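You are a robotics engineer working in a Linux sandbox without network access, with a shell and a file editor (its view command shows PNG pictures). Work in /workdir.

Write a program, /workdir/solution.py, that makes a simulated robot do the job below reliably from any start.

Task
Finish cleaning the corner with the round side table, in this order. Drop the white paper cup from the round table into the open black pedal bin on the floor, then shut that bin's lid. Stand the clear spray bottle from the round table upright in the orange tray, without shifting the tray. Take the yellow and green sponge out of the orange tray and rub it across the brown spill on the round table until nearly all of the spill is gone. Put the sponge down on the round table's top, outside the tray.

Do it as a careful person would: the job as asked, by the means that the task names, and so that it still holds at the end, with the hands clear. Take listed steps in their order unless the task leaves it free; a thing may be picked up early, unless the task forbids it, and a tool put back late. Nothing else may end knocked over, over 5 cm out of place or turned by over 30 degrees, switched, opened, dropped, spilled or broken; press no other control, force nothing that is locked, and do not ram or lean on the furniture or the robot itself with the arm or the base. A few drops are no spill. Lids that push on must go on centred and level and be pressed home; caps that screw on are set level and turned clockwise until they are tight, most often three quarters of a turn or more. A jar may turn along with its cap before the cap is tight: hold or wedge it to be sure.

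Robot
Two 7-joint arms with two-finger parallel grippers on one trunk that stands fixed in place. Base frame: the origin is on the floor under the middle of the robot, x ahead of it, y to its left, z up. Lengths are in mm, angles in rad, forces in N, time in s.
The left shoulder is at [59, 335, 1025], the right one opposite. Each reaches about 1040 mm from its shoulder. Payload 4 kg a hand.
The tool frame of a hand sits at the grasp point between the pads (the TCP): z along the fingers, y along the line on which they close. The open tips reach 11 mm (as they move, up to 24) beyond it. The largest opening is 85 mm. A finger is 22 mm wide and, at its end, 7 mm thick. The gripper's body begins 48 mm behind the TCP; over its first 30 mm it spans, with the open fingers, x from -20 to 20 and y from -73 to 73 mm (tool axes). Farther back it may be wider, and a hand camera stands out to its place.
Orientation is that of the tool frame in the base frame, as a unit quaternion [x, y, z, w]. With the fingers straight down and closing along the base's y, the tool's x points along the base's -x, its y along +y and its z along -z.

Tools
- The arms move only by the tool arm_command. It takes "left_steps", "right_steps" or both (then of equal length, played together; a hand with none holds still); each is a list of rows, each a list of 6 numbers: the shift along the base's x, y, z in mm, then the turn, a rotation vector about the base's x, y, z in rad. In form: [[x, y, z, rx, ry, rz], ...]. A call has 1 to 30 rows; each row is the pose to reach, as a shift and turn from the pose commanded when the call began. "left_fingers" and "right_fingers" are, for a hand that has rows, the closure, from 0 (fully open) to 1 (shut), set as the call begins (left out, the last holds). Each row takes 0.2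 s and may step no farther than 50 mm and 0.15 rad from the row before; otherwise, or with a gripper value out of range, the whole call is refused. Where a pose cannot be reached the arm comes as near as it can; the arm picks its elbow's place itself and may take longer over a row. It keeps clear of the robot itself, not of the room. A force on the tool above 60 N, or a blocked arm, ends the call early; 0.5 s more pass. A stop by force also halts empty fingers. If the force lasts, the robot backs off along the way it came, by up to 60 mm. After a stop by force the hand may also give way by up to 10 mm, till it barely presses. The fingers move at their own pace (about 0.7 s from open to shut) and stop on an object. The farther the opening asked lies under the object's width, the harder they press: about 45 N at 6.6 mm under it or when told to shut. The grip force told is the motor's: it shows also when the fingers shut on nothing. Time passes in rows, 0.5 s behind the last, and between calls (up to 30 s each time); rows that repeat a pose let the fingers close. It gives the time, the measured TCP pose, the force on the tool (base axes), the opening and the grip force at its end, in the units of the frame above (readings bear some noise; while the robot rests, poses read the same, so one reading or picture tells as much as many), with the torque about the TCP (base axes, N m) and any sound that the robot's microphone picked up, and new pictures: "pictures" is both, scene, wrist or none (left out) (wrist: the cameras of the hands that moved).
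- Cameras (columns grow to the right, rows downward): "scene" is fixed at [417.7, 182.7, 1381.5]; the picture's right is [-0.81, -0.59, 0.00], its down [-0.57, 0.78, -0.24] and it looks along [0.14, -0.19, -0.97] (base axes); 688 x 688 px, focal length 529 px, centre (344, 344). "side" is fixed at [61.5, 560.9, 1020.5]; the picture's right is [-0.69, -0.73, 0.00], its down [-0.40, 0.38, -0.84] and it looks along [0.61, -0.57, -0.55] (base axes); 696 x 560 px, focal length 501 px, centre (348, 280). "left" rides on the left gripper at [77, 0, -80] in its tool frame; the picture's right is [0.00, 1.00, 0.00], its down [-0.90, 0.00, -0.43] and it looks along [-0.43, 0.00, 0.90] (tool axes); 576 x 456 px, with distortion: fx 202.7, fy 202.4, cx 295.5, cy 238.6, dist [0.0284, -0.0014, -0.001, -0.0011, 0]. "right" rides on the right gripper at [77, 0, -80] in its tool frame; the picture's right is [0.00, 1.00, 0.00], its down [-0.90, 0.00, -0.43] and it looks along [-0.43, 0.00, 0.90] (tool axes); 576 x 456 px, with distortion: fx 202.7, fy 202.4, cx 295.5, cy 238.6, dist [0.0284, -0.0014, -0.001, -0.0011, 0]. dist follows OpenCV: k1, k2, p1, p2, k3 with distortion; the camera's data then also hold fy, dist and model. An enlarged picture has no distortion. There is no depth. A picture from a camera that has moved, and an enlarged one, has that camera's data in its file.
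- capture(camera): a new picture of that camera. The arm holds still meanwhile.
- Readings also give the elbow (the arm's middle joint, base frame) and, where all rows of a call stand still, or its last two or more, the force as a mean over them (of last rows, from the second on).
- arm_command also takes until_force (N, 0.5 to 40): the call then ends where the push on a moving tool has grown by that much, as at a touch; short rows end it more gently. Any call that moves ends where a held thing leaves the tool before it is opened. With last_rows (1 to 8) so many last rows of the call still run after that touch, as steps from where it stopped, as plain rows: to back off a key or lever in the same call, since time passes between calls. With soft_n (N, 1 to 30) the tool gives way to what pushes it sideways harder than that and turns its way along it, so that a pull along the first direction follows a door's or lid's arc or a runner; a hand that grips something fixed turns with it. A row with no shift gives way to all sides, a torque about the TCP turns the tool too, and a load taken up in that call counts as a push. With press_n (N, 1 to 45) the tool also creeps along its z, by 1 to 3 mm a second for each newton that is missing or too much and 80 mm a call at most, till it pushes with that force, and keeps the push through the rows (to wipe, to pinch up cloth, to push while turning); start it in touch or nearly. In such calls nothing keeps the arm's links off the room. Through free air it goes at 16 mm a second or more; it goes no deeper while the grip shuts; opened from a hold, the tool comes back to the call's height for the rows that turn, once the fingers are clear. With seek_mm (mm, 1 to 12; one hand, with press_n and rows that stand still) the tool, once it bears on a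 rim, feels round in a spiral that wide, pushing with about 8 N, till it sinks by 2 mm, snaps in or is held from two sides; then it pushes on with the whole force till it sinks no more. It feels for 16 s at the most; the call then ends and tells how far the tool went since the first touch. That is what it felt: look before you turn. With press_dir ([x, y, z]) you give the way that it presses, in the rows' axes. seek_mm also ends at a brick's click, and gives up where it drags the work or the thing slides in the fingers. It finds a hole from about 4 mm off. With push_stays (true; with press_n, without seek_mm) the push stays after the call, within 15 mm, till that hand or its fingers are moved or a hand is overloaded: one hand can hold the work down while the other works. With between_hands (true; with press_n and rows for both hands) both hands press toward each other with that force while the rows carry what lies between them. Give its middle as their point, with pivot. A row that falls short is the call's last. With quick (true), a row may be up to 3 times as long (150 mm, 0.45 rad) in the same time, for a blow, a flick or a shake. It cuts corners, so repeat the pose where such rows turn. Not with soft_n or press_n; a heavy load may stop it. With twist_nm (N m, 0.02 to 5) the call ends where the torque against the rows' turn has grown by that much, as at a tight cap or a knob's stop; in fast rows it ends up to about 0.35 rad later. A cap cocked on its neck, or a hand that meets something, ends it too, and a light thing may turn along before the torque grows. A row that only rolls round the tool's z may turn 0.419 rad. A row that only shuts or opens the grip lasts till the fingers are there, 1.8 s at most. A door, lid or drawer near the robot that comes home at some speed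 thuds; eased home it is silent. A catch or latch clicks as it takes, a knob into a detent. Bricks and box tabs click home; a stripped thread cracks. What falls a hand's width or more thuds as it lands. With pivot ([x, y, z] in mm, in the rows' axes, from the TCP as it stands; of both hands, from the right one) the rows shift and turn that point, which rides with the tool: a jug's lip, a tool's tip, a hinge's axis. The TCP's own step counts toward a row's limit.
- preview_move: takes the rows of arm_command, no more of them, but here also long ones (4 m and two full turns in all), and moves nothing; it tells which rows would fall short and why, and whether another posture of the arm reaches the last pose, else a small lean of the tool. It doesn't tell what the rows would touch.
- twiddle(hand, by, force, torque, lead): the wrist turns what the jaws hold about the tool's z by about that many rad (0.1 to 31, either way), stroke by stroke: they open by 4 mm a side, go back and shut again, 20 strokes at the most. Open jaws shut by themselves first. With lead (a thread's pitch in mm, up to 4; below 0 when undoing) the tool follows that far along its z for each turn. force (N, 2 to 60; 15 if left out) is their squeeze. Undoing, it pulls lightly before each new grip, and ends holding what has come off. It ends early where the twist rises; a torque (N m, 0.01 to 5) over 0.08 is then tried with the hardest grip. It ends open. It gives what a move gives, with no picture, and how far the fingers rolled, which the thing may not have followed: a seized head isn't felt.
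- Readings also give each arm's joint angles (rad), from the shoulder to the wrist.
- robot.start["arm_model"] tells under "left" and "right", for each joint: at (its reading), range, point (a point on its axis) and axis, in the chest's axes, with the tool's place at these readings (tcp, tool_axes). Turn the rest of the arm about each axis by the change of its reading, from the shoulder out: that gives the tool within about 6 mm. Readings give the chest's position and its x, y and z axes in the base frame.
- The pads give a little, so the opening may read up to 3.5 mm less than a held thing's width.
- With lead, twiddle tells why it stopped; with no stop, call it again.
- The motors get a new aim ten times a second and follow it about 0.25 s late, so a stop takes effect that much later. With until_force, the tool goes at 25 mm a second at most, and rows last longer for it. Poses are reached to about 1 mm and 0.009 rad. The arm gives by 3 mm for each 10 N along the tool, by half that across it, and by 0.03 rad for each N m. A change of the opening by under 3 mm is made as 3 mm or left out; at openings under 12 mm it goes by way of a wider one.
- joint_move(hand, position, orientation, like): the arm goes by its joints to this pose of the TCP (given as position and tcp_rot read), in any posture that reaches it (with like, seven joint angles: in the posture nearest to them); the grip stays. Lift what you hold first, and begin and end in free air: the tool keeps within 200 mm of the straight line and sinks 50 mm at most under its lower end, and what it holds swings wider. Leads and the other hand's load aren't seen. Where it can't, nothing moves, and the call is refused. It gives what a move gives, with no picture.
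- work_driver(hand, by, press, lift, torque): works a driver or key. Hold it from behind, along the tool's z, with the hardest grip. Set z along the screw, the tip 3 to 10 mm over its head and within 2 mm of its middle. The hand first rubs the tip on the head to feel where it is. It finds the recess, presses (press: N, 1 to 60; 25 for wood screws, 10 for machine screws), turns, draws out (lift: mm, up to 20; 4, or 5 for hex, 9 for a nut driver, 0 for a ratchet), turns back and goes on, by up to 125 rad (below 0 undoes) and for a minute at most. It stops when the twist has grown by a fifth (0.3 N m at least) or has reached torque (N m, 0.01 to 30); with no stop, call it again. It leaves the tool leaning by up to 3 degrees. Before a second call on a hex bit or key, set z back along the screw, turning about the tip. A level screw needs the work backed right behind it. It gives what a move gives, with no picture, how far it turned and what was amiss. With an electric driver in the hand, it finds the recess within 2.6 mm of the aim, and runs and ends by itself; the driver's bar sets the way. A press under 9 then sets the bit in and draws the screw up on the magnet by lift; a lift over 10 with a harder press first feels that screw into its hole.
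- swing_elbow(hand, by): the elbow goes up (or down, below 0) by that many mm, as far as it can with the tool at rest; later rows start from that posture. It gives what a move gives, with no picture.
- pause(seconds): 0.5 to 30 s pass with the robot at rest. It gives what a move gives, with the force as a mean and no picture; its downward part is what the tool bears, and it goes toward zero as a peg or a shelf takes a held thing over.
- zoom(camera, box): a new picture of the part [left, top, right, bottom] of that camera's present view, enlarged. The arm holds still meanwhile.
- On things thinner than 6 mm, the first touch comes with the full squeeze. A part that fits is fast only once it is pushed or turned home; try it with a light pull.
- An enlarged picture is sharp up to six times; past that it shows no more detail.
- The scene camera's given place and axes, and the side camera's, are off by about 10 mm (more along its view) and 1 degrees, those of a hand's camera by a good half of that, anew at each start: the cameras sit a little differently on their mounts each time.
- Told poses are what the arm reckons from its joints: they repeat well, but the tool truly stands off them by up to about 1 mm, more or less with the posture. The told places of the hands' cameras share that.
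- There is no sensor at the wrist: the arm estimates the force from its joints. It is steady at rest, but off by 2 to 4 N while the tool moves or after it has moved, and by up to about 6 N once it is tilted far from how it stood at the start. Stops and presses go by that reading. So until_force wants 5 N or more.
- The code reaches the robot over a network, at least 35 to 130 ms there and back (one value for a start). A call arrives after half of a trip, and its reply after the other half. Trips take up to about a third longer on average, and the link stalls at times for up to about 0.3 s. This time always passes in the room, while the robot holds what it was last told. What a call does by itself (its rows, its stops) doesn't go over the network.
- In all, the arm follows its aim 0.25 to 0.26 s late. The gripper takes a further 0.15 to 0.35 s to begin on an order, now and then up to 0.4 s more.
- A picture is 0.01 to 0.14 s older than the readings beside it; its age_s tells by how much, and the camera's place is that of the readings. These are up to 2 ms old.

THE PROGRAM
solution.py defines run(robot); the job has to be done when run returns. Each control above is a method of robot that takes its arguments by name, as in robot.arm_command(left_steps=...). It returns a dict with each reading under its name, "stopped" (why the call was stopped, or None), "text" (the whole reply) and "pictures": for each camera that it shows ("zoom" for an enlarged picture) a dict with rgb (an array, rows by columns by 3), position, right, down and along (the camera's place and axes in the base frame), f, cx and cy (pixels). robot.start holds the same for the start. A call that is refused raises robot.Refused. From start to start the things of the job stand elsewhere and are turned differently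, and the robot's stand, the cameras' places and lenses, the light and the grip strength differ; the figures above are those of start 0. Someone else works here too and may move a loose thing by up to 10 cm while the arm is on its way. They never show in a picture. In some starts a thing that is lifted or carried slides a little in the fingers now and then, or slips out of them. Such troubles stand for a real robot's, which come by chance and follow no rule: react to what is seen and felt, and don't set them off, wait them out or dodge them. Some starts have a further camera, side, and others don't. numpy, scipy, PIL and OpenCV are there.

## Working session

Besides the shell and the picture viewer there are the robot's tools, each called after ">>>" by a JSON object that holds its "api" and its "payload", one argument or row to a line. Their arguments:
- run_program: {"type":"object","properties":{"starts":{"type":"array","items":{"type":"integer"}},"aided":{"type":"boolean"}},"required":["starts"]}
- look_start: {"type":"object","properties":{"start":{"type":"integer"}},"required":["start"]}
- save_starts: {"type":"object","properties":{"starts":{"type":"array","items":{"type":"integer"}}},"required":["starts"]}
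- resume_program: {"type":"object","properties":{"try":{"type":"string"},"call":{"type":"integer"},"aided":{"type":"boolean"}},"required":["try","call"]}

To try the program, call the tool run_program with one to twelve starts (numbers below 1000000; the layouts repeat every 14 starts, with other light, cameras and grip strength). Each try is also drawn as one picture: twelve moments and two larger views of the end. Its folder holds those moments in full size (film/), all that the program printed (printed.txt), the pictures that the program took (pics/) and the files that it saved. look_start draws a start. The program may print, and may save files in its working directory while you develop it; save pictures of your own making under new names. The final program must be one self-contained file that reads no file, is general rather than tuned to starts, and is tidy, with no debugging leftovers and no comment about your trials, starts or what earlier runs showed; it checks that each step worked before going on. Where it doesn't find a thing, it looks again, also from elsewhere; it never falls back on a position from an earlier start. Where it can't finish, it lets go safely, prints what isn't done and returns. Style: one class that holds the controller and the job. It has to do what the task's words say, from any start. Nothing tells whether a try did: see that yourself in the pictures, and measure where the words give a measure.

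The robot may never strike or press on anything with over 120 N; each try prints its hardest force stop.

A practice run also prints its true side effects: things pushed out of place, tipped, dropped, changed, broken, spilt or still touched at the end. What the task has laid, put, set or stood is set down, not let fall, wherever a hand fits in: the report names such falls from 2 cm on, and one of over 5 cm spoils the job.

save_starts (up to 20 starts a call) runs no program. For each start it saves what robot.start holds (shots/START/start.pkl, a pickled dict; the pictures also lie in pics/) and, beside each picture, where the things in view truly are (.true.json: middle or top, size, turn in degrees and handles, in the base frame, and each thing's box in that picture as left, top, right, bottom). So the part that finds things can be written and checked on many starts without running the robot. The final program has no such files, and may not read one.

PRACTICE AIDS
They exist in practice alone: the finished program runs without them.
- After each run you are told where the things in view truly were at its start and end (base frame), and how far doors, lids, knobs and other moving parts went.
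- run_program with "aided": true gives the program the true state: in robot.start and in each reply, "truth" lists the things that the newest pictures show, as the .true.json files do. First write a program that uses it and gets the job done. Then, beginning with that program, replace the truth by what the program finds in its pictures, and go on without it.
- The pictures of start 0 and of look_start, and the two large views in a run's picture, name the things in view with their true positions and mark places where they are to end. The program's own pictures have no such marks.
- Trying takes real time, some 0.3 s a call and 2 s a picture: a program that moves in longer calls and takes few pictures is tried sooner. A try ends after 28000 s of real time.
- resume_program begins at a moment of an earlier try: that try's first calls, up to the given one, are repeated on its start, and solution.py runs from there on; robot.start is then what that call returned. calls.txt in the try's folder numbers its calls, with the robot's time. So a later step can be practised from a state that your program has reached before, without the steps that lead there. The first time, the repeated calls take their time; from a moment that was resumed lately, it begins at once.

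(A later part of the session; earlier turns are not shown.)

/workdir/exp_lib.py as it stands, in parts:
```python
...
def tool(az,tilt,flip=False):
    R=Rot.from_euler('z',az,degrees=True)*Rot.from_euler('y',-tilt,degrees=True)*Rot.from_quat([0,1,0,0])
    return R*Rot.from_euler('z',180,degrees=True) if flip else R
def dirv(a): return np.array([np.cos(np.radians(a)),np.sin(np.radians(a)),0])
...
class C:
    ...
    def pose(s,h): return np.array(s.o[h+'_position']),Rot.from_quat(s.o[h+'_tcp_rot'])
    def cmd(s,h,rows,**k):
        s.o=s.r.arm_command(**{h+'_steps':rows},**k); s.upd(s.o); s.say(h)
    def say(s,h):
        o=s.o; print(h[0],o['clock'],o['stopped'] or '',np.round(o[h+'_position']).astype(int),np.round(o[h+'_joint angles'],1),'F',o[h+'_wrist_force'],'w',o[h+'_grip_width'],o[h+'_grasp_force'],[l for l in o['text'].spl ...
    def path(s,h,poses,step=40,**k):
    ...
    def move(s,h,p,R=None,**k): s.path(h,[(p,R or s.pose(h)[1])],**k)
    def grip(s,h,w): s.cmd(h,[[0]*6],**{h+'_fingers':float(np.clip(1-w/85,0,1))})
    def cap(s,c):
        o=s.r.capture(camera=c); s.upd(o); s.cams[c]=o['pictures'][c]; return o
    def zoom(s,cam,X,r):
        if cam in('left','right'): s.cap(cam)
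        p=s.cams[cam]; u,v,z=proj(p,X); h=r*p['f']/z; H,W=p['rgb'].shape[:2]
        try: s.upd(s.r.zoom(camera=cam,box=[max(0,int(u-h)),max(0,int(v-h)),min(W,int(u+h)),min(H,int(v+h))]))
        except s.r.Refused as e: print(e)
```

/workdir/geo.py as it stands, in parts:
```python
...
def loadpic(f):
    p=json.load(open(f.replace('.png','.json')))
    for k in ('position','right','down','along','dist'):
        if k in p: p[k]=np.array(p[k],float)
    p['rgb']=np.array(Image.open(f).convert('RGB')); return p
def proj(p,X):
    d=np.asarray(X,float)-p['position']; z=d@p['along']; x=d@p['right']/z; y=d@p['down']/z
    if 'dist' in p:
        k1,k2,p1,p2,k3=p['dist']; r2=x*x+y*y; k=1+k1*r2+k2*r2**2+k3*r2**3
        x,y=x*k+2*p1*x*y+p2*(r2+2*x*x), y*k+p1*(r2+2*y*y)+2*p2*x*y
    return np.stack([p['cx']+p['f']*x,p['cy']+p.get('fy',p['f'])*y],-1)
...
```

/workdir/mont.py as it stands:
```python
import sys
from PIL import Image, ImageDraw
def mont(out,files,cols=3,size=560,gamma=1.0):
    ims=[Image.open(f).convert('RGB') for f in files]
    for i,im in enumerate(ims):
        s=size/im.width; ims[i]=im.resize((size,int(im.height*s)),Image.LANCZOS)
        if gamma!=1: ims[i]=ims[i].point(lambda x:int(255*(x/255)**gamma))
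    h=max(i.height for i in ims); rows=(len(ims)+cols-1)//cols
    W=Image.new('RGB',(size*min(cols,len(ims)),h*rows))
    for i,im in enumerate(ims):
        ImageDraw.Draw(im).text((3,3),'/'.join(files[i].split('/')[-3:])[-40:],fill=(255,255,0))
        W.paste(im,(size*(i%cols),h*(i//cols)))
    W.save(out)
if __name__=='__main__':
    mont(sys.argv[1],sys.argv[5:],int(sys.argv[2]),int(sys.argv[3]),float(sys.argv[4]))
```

View /workdir/v/a.png

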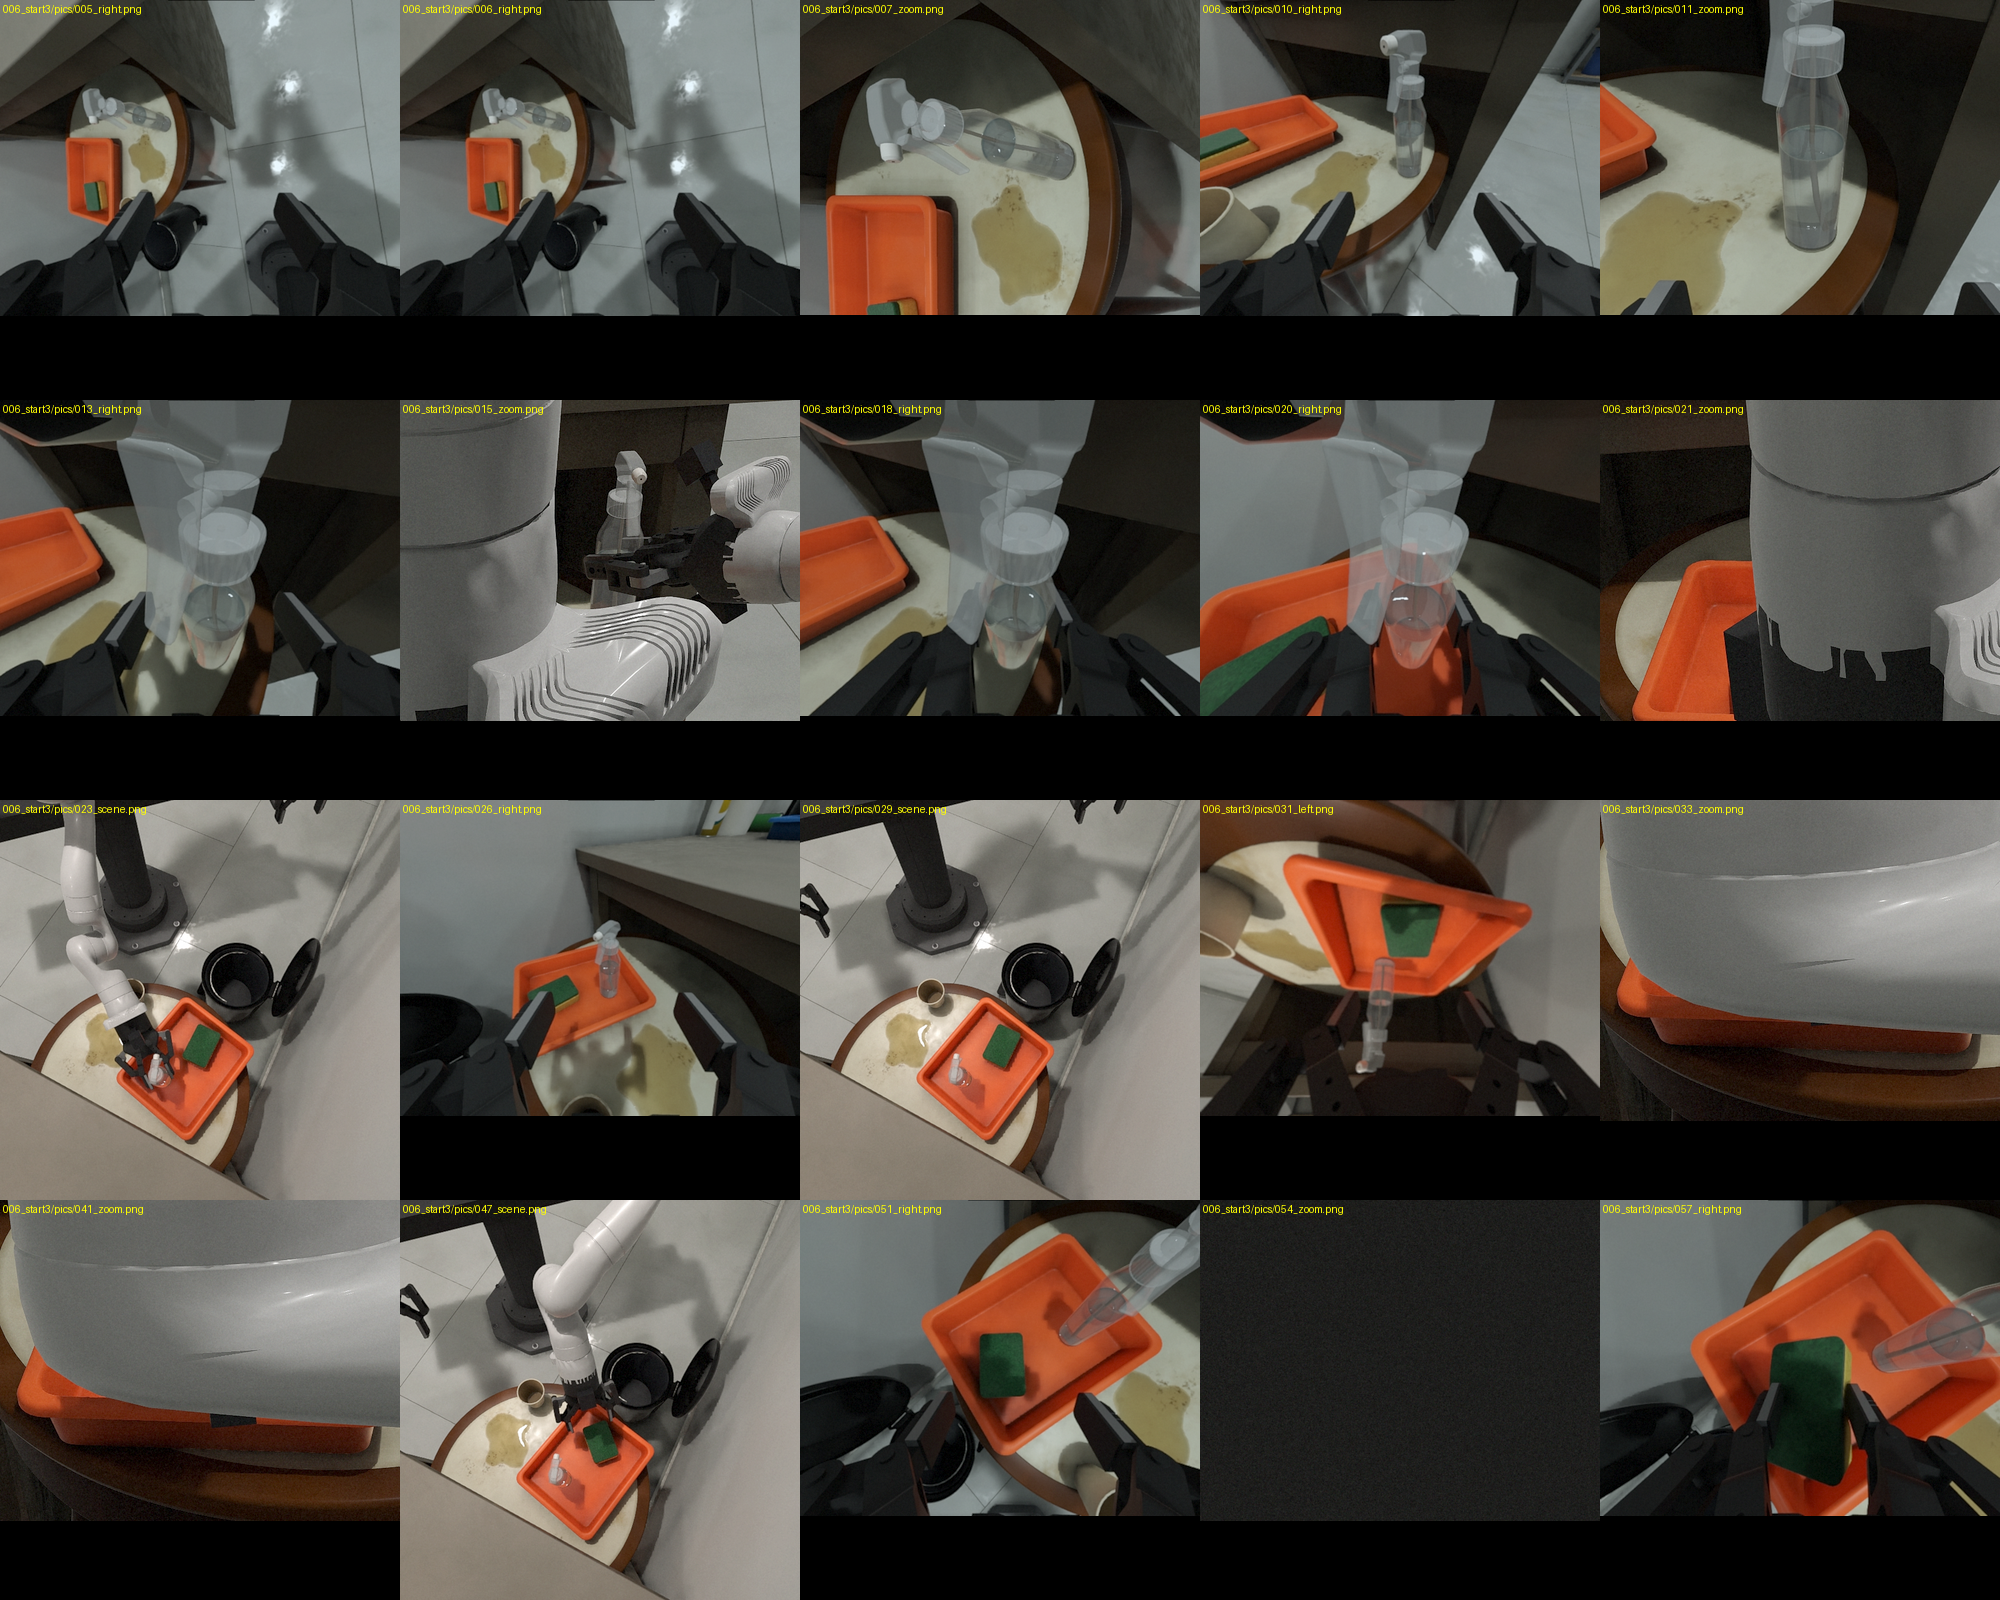

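```bash
cd /workdir
cat >> exp_lib.py <<'E'
def fk(m,q):
    R=np.eye(3); t=np.zeros(3); pts=[]; axs=[]
    for a,p,qi,q0 in zip(m['axis'],m['point'],q,m['at']):
        a=np.array(a)/np.linalg.norm(a); p=np.array(p); pts.append(R@p+t); axs.append(R@a)
        Q=Rot.from_rotvec(a*(qi-q0)).as_matrix(); t=t+R@(p-Q@p); R=R@Q
    return R@m['tcp']+t+[0,0,1025],R@np.array(m['tool_axes']).T,np.array(pts)+[0,0,1025],np.array(axs)
def ik(m,p,R,q,pref=None,n=60):
    q=np.array(q,float)
    for i in range(n):
        x,M,pts,ax=fk(m,q); e=np.r_[(p-x)/300,(R*Rot.from_matrix(M).inv()).as_rotvec()]
        J=np.vstack([np.cross(ax,x-pts).T/300,ax.T]); Ji=J.T@np.linalg.inv(J@J.T+1e-3*np.eye(6)); d=Ji@e
        if pref is not None and i<n-10: d+=.3*(np.eye(7)-Ji@J)@((pref-q)*[0,0,1,0,.5,0,0])
        q+=d*min(1,.3/max(abs(d).max(),1e-9))
    return q,np.linalg.norm(e)*300
PREF=np.array([0,1,0,1.7,0,0,0.])
def jm(c,h,p,R):
    q,e=ik(c.r.start['arm_model'][h],np.array(p,float),R,PREF,PREF); print('ik',np.round(q,2),e)
    c.o=c.r.joint_move(hand=h,position=list(map(float,p)),orientation=R.as_quat().tolist(),like=q.tolist()); c.say(h)
E
cat exp_lib.py > solution.py; cat >> solution.py <<'E'
def run(robot):
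    c=C(robot); T=c.T
    c.move('left',[400,400,800],tool(0,0)); jm(c,'left',[400,400,800],tool(0,10,True))
    c.move('right',[420,-400,800],tool(0,0)); jm(c,'right',[420,-400,800],tool(0,10,True)); c.cap('scene')
    cup=np.array(T['used paper cup']['centre']); pail=np.array(T['inner pail']['centre'])
    R=tool(20,25,True); g=cup+[0,0,15]
    c.move('right',g-130*R.as_matrix()[:,2],R); c.cap('right')
    c.move('right',g,R); c.grip('right',54); c.move('right',g+[0,0,30],R)
    R2=tool(50,35,True); q=np.r_[pail[:2],600]
    c.path('right',[(q,R2),(q-Z*200,R2)]); c.cap('right'); c.grip('right',85); c.cap('right')
    c.path('right',[(q+Z*100,R2),([420,-400,800],tool(0,10,True))])
    s=np.array(T['sponge']['centre']); s[2]=556
    R=tool(-45,35,True); c.move('left',s+Z*120-50*dirv(-45),R); c.cap('left')
    c.move('left',s,R,step=20); c.cap('left'); c.zoom('side',s,100)
    for w in (60,56,52,48,44): c.grip('left',w)
    c.move('left',s+Z*10,R); c.zoom('side',s,100); c.cap('left'); print(T['sponge'])
    s2=s+5*dirv(-57)-15*dirv(33); R=tool(0,35,True)
    c.move('left',s2+Z*10,R); c.move('left',s2,R); c.grip('left',85); c.move('left',s2+Z*100-30*dirv(0),R); c.cap('scene'); print(T['sponge'])
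    c.move('left',[400,400,800],tool(0,10,True))
    s2=np.array(T['sponge']['centre']); s2[2]=556
    c.move('right',s2+Z*110-50*dirv(0),tool(0,35,True)); c.cap('right')
    R=tool(0,35,True)
    c.move('right',s2,R,step=20); c.grip('right',44); c.zoom('side',s2,100)
    c.move('right',s2+Z*70,R); c.cap('right')
    sp=np.array(T['spot']['top']); a=sp+[0,0,50]
    c.path('right',[(a+Z*50,R),(a,R)]); c.cap('scene')
    c.move('right',a-Z*35,R,until_force=6); c.zoom('side',a,100); print(T['sponge'])
    c.cmd('right',[[0]*6]*5,press_n=8,press_dir=[0,0,-1]); c.zoom('side',a,100); print(T['sponge'])
    c.cmd('right',[[0,-10*i,0,0,0,0] for i in range(1,6)],press_n=8,press_dir=[0,0,-1]); c.zoom('side',a,120); print(T['sponge'])
    c.cmd('right',[[0,10*i,0,0,0,0] for i in range(1,11)],press_n=8,press_dir=[0,0,-1]); c.zoom('side',a,120); print(T['sponge'])
    p=c.pose('right')[0]; c.move('right',p+Z*60); c.move('right',p+Z*160-100*dirv(0)); c.cap('right'); c.zoom('scene',sp,130)
E
```

```text
(no output)
```

>>> {"api": "run_program", "payload": {
  "starts": [12],
  "aided": true
}}

```text
start 12: the program ran to its end; ended at 81 s after 55 calls; force stops 0; side effects: sponge is still touched; picture: runs/007_start12/film.png
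truly, at the start (base frame, mm): used paper cup middle [586.0, -189.0, 556.0], turned 71.0 degrees; inner pail middle [536.0, 154.0, 173.0], turned -42.0 degrees; floor bin lid middle [653.0, 284.0, 427.0], turned to 98.0 degrees (shut 0.0, open 98.0); spray bottle middle [672.0, -403.0, 593.0], turned -45.0 degrees; orange tray top [800.0, -106.0, 524.0], turned -57.0 degrees; sponge middle [767.0, -56.0, 540.0]; round side table top [675.0, -291.0, 521.0], turned -45.0 degrees; clear spray bottle trigger middle [653.0, -384.0, 672.0], turned to -0.0 degrees (shut 0.0, open 20.0); spray head middle [666.0, -397.0, 618.0], turned -45.0 degrees; plastic tray middle [800.0, -106.0, 543.0], turned -57.0 degrees; round side table middle [813.0, -238.0, 261.0], turned -45.0 degrees
truly, at the end (base frame, mm): used paper cup middle [554.0, 115.0, 79.0], turned 48.0 degrees; inner pail middle [536.0, 154.0, 173.0], turned -42.0 degrees; floor bin lid middle [653.0, 284.0, 427.0], turned to 98.0 degrees (shut 0.0, open 98.0); spray bottle middle [674.0, -415.0, 594.0], turned -43.0 degrees; orange tray top [801.0, -106.0, 524.0], turned -57.0 degrees; sponge middle [580.0, -245.0, 691.0]; round side table top [675.0, -291.0, 521.0], turned -45.0 degrees; clear spray bottle trigger middle [655.0, -397.0, 672.0], turned to -0.0 degrees (shut 0.0, open 20.0); spray head middle [668.0, -409.0, 618.0], turned -43.0 degrees; plastic tray middle [801.0, -106.0, 543.0], turned -57.0 degrees; round side table middle [813.0, -238.0, 261.0], turned -45.0 degrees
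truly, parts that move: floor bin lid turns from 0 (shut) to 98 (open) degrees: 98 at the start, 98 to 98 on the way, 98 at the end; clear spray bottle trigger turns from 0 (shut) to 20 (open) degrees: -0 at the start, -0 to -0 on the way, -0 at the end; floor bin pail handle turns from 0 (shut) to 180 (open) degrees: -0 at the start, -0 to -0 on the way, -0 at the end; floor bin pedal turns from 0 (shut) to 10 (open) degrees: -0 at the start, -0 to -0 on the way, -0 at the end
0.8 -0.4  0.4 -0.7] F [2.4, -1.1, 1.7] w 45.2 5.0 []
l 50.4  [758 -69 559] [ 0.9  1.6  0.7  0.7 -0.4  0.4 -0.7] F [0.7, -1.9, 5.4] w 45.5 5.9 []
l 52.6  [758 -69 560] [ 0.9  1.6  0.7  0.7 -0.4  0.4 -0.7] F [1.2, -1.4, 2.2] w 85.1 0.0 []
l 53.9  [726 -68 652] [ 0.9  1.4  0.6  1.1 -0.4  0.4 -0.6] F [2.2, -2.3, 3.3] w 85.1 0.1 []
{'name': 'sponge', 'centre': [758.0, -69.0, 540.0], 'corners': [[802.0, -38.0, 527.0], [712.0, -40.0, 527.0], [713.0, -100.0, 527.0], [803.0, -98.0, 541.0]], 'top_z': 556.0}
l 58.3  [401 400 800] [-0.3  0.5 -0.1  2.3  0.1  0.2  0.1] F [0.1, -1.4, 1.4] w 85.1 0.2 []
r 62.0  [709 -70 666] [ 0.7  1.2  0.4  1.5 -0.5 -0.  -0.2] F [-1.6, 0.3, 2.4] w 85.1 0.0 []
r 64.8  [757 -68 556] [ 0.7  1.5  0.4  1.2 -0.5  0.  -0.2] F [-0.2, -0.5, 3.4] w 85.1 0.0 []
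r 66.4  [758 -67 559] [ 0.7  1.5  0.4  1.2 -0.5  0.  -0.2] F [-1.6, 1.6, 6.3] w 46.1 6.0 []
r 67.6  [757 -70 623] [ 0.7  1.3  0.4  1.3 -0.5  0.1 -0.2] F [-1.3, 0.4, 2.7] w 45.5 4.7 []
r 70.0  [ 676 -291  571] [ 0.1  1.3  0.   1.7 -0.1 -0.5 -0. ] F [-0.1, 1.0, 3.8] w 45.5 5.0 []
r 71.9 stopped in row 1 (right hand): the force on the tool changed by as much as was asked; the commanded pose now lies on the row's line, as far along as the tool got [ 677 -290  556] [ 0.1  1.3  0.   1.7 -0.1 -0.5 -0. ] F [-1.6, 1.0, 5.0] w 46.1 6.0 []
{'name': 'sponge', 'centre': [680.0, -291.0, 537.0], 'corners': [[723.0, -260.0, 525.0], [635.0, -261.0, 525.0], [636.0, -323.0, 525.0], [724.0, -322.0, 525.0]], 'top_z': 553.0}
r 73.5  [ 677 -290  555] [ 0.1  1.3  0.   1.7 -0.1 -0.5 -0. ] F [-0.7, 1.1, 7.5] w 46.1 6.9 []
{'name': 'sponge', 'centre': [680.0, -291.0, 537.0], 'corners': [[723.0, -260.0, 524.0], [635.0, -261.0, 525.0], [636.0, -323.0, 525.0], [724.0, -322.0, 524.0]], 'top_z': 553.0}
r 75.2  [ 677 -337  554] [-0.   1.3  0.   1.7  0.  -0.5 -0. ] F [0.2, 4.3, 7.4] w 46.1 6.7 []
{'name': 'sponge', 'centre': [680.0, -335.0, 537.0], 'corners': [[723.0, -303.0, 526.0], [636.0, -304.0, 526.0], [636.0, -366.0, 549.0], [725.0, -365.0, 549.0]], 'top_z': 554.0}
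r 77.9  [ 677 -244  553] [ 0.2  1.3  0.1  1.7 -0.2 -0.5 -0.1] F [-0.1, -4.0, 8.0] w 46.1 6.6 []
{'name': 'sponge', 'centre': [680.0, -248.0, 537.0], 'corners': [[723.0, -217.0, 549.0], [635.0, -218.0, 549.0], [637.0, -280.0, 526.0], [725.0, -278.0, 526.0]], 'top_z': 554.0}
r 79.2  [ 676 -240  610] [ 0.2  1.2  0.1  1.8 -0.2 -0.4 -0. ] F [0.2, 0.0, 3.0] w 45.5 4.9 []
r 80.7  [ 577 -244  714] [ 0.3  0.9  0.1  2.2 -0.2 -0.5 -0.1] F [0.4, 1.1, 1.7] w 45.5 5.2 []
```

```bash
cd /workdir; head -26 runs/007_start12/printed.txt | cut -c1-190; R=runs/007_start12/pics; python3 mont.py v/a.png 4 450 0.8 $(ls $R/*.png | grep -v 000_ | grep -v scene| sed -n '1p;4p;5p;6p;7p;9p;10p;14,20p')
```

```text
l 1.8  [399 400 800] [-0.6  0.6 -0.6  2.2  0.6  0.6  2.7] F [0.6, -0.3, 0.9] w 85.1 0.0 []
ik [-0.3   0.47 -0.07  2.33 -0.05  0.17  0.29] 2.1929151656992062e-13
l 9.6  [400 400 800] [-0.3  0.5 -0.1  2.3 -0.1  0.2  0.3] F [0.6, -1.8, 0.5] w 85.1 0.0 []
r 11.0  [ 420 -400  800] [-0.7  0.7 -0.7  2.1  0.8  0.7  2.6] F [1.9, 2.0, -0.5] w 85.1 0.0 []
ik [-0.28  0.49 -0.06  2.27 -0.05  0.21  0.27] 2.0923512706351673e-13
r 18.5  [ 420 -400  800] [-0.3  0.5 -0.   2.3 -0.1  0.2  0.3] F [1.7, 1.3, 1.7] w 85.1 0.1 []
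r 20.5  [ 534 -208  688] [ 0.1  0.9 -0.1  2.1 -0.1 -0.3  0.2] F [-0.4, -0.4, 3.4] w 85.1 0.0 []
r 21.9  [ 587 -189  571] [ 0.2  1.2 -0.1  1.8 -0.1 -0.4  0.2] F [-0.3, 0.8, 2.7] w 85.1 0.1 []
r 23.3  [ 586 -189  572] [ 0.2  1.2 -0.1  1.8 -0.1 -0.4  0.2] F [0.6, 0.2, 6.1] w 55.3 2.5 []
r 24.1  [ 586 -189  600] [ 0.2  1.2 -0.1  1.9 -0.1 -0.3  0.2] F [-0.4, -0.5, 2.3] w 55.6 2.9 []
r 27.6  [537 155 401] [ 0.7  1.8 -0.2  1.1 -0.  -0.3  0.3] F [-1.3, 0.1, 3.4] w 55.6 2.6 []
r 29.1  [536 154 401] [ 0.7  1.8 -0.2  1.1 -0.  -0.3  0.3] F [0.0, 0.6, 5.0] w 85.1 0.0 ['heard: thud']
r 34.5  [ 420 -400  800] [-0.3  0.5 -0.1  2.3 -0.1  0.2  0.3] F [0.4, 0.5, 2.2] w 85.1 0.0 []
l 37.9  [732 -21 676] [ 0.2  1.2 -0.3  1.2  0.1  0.1  0.4] F [0.5, -1.2, 0.6] w 85.1 0.0 []
l 40.0  [766 -56 556] [ 0.3  1.6 -0.3  0.8  0.1  0.2  0.5] F [1.7, -1.6, 3.0] w 85.1 0.0 []
l 41.5  [767 -55 557] [ 0.3  1.6 -0.4  0.8  0.1  0.2  0.5] F [-0.4, -2.1, 2.6] w 60.8 1.7 []
l 42.6  [767 -55 557] [ 0.3  1.6 -0.4  0.8  0.1  0.2  0.5] F [0.1, -1.9, 4.6] w 56.0 3.8 []
l 43.6  [767 -55 557] [ 0.3  1.6 -0.4  0.8  0.1  0.2  0.5] F [-0.3, -1.8, 5.4] w 53.3 4.8 []
l 45.3  [767 -55 557] [ 0.3  1.6 -0.4  0.8  0.1  0.2  0.5] F [0.7, -0.5, 5.7] w 49.1 4.9 []
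l 46.3  [767 -55 558] [ 0.3  1.6 -0.3  0.8  0.1  0.2  0.5] F [0.7, -1.4, 6.7] w 44.8 6.6 []
l 47.5  [767 -56 564] [ 0.3  1.6 -0.3  0.8  0.1  0.2  0.5] F [1.4, -2.8, 1.1] w 45.2 4.7 []
{'name': 'sponge', 'centre': [769.0, -58.0, 542.0], 'corners': [[822.0, -66.0, 530.0], [760.0, -5.0, 529.0], [716.0, -50.0, 529.0], [779.0, -111.0, 530.0]], 'top_z': 560.0}
l 49.6  [758 -69 567] [ 0.9  1.6  0.7  0.8 -0.4  0.4 -0.7] F [2.4, -1.1, 1.7] w 45.2 5.0 []
l 50.4  [758 -69 559] [ 0.9  1.6  0.7  0.7 -0.4  0.4 -0.7] F [0.7, -1.9, 5.4] w 45.5 5.9 []
l 52.6  [758 -69 560] [ 0.9  1.6  0.7  0.7 -0.4  0.4 -0.7] F [1.2, -1.4, 2.2] w 85.1 0.0 []
l 53.9  [726 -68 652] [ 0.9  1.4  0.6  1.1 -0.4  0.4 -0.6] F [2.2, -2.3, 3.3] w 85.1 0.1 []
```

View /workdir/v/a.png

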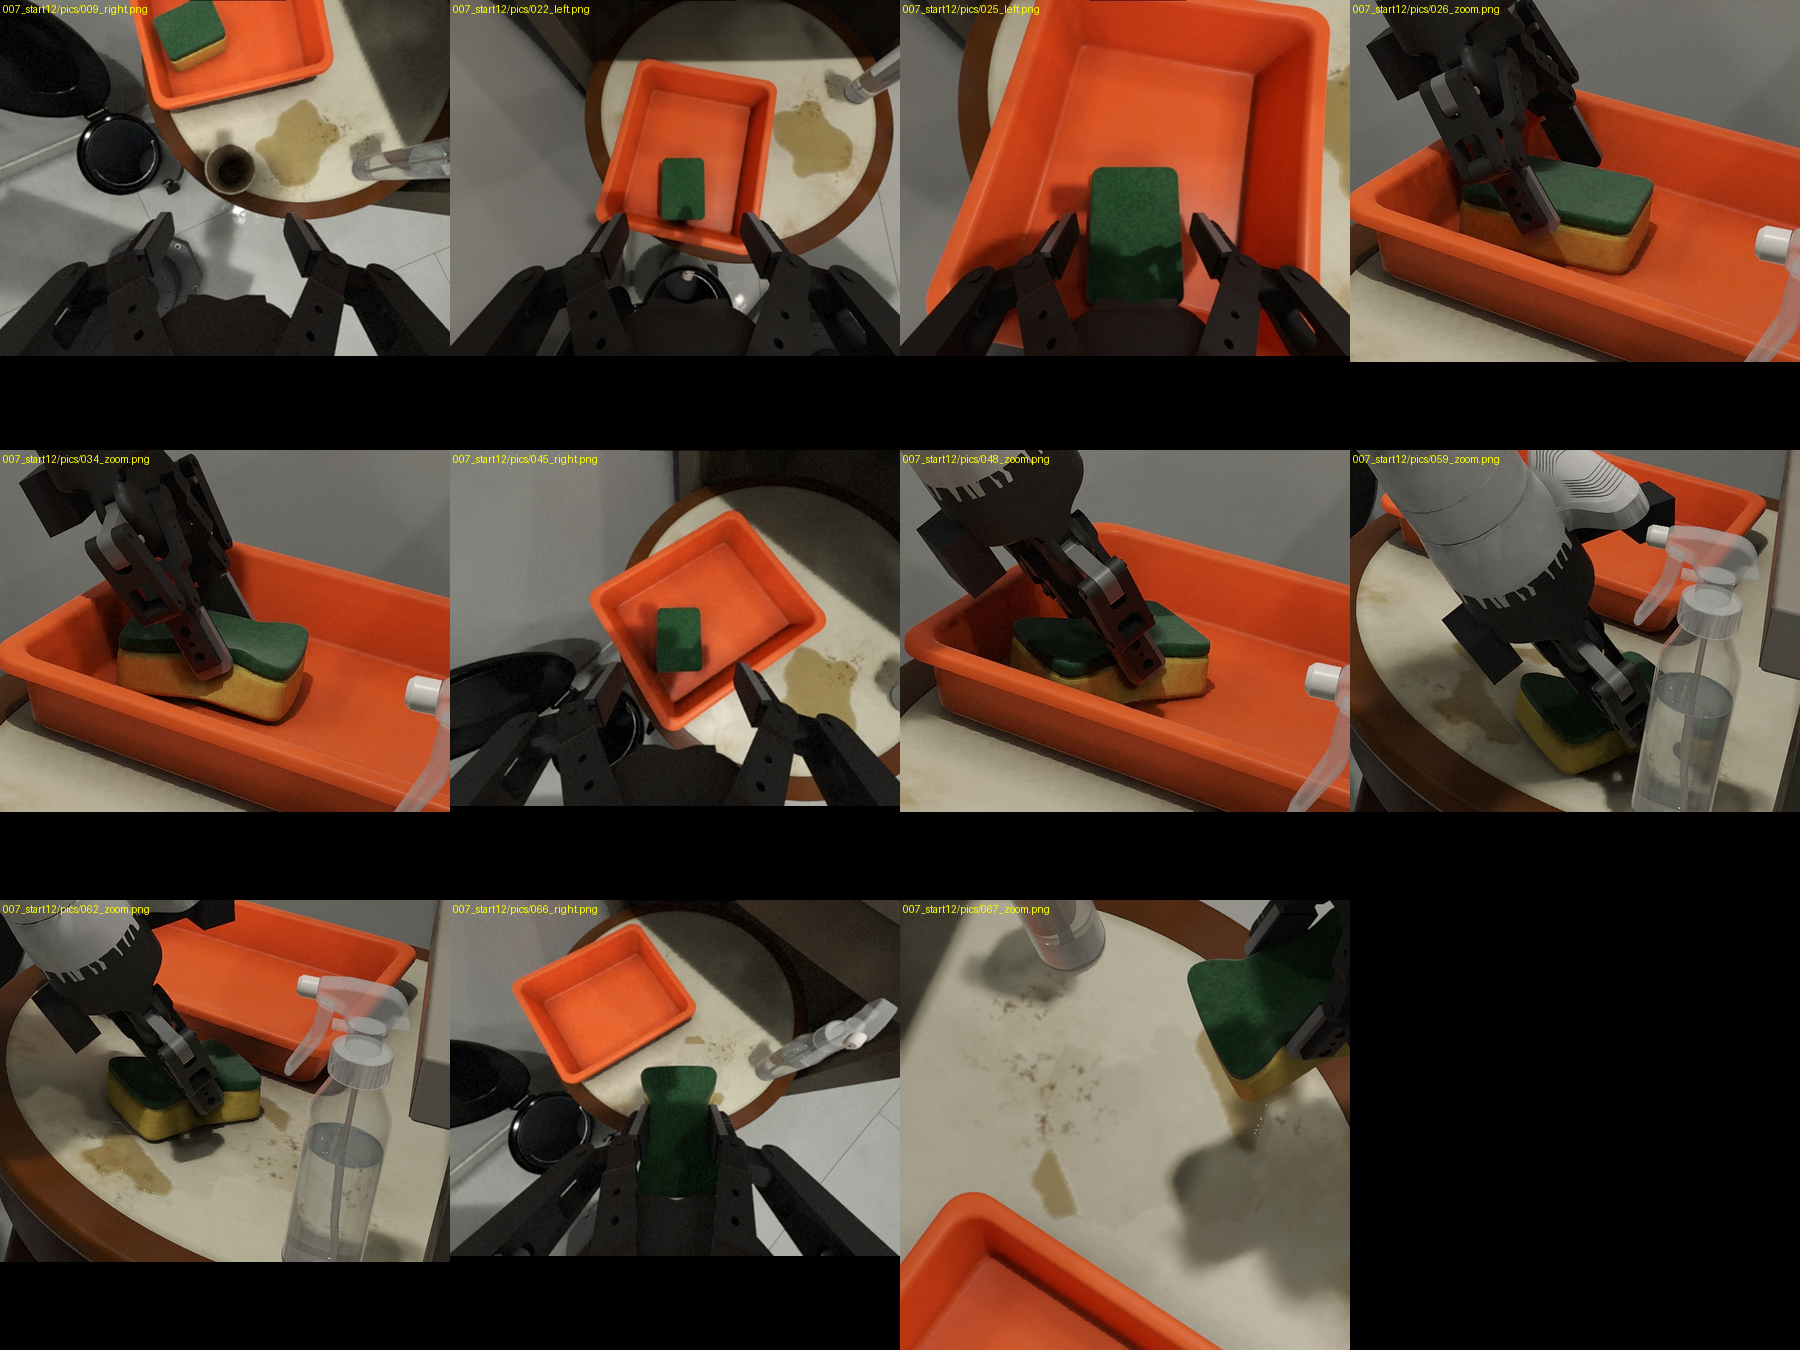

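```bash
cd /workdir
cat > t3.py <<'E'
from geo import *
def vplane(f,base,az,w=70,h0=-15,h1=200,s=3.5,g=.8):
    p=loadpic(f); d=np.array([np.cos(np.radians(az)),np.sin(np.radians(az)),0]) if az is not None else np.cross([0,0,1],base-p['position']); d=d/np.linalg.norm(d)
    a,z=np.meshgrid(np.arange(-w,w,1/s),np.arange(h1,h0,-1/s))
    uv=proj(p,base+a[...,None]*d+z[...,None]*[0,0,1]).astype(np.float32)
    im=cv2.remap((255*(p['rgb']/255)**g).astype(np.uint8),uv[...,0],uv[...,1],cv2.INTER_CUBIC)
    for zz in range(h0-h0%20+20,h1,20):
        r=int((h1-zz)*s); cv2.line(im,(0,r),(im.shape[1],r),(0,200,0),1); cv2.putText(im,str(zz),(0,r),0,.4,(255,255,0))
    for aa in range(-w+w%20,w,20):
        c=int((aa+w)*s); cv2.line(im,(c,0),(c,im.shape[0]),(0,200,0),1); cv2.putText(im,str(aa),(c,10),0,.4,(255,255,0))
    return im
if __name__=='__main__':
  ims=[vplane('runs/007_start12/pics/059_zoom.png',np.array([674,-415,521.]),-45),vplane('runs/006_start3/pics/011_zoom.png',np.array([707,-297,521.]),None),vplane('runs/002_start0/pics/001_zoom.png',np.array([672,-332,521.]),None),vplane('runs/002_start0/pics/002_zoom.png',np.array([580,-124,521.]),None)]
  Image.fromarray(np.hstack(ims)).save('v/a.png')
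E
python3 t3.py
```

```text
(no output)
```

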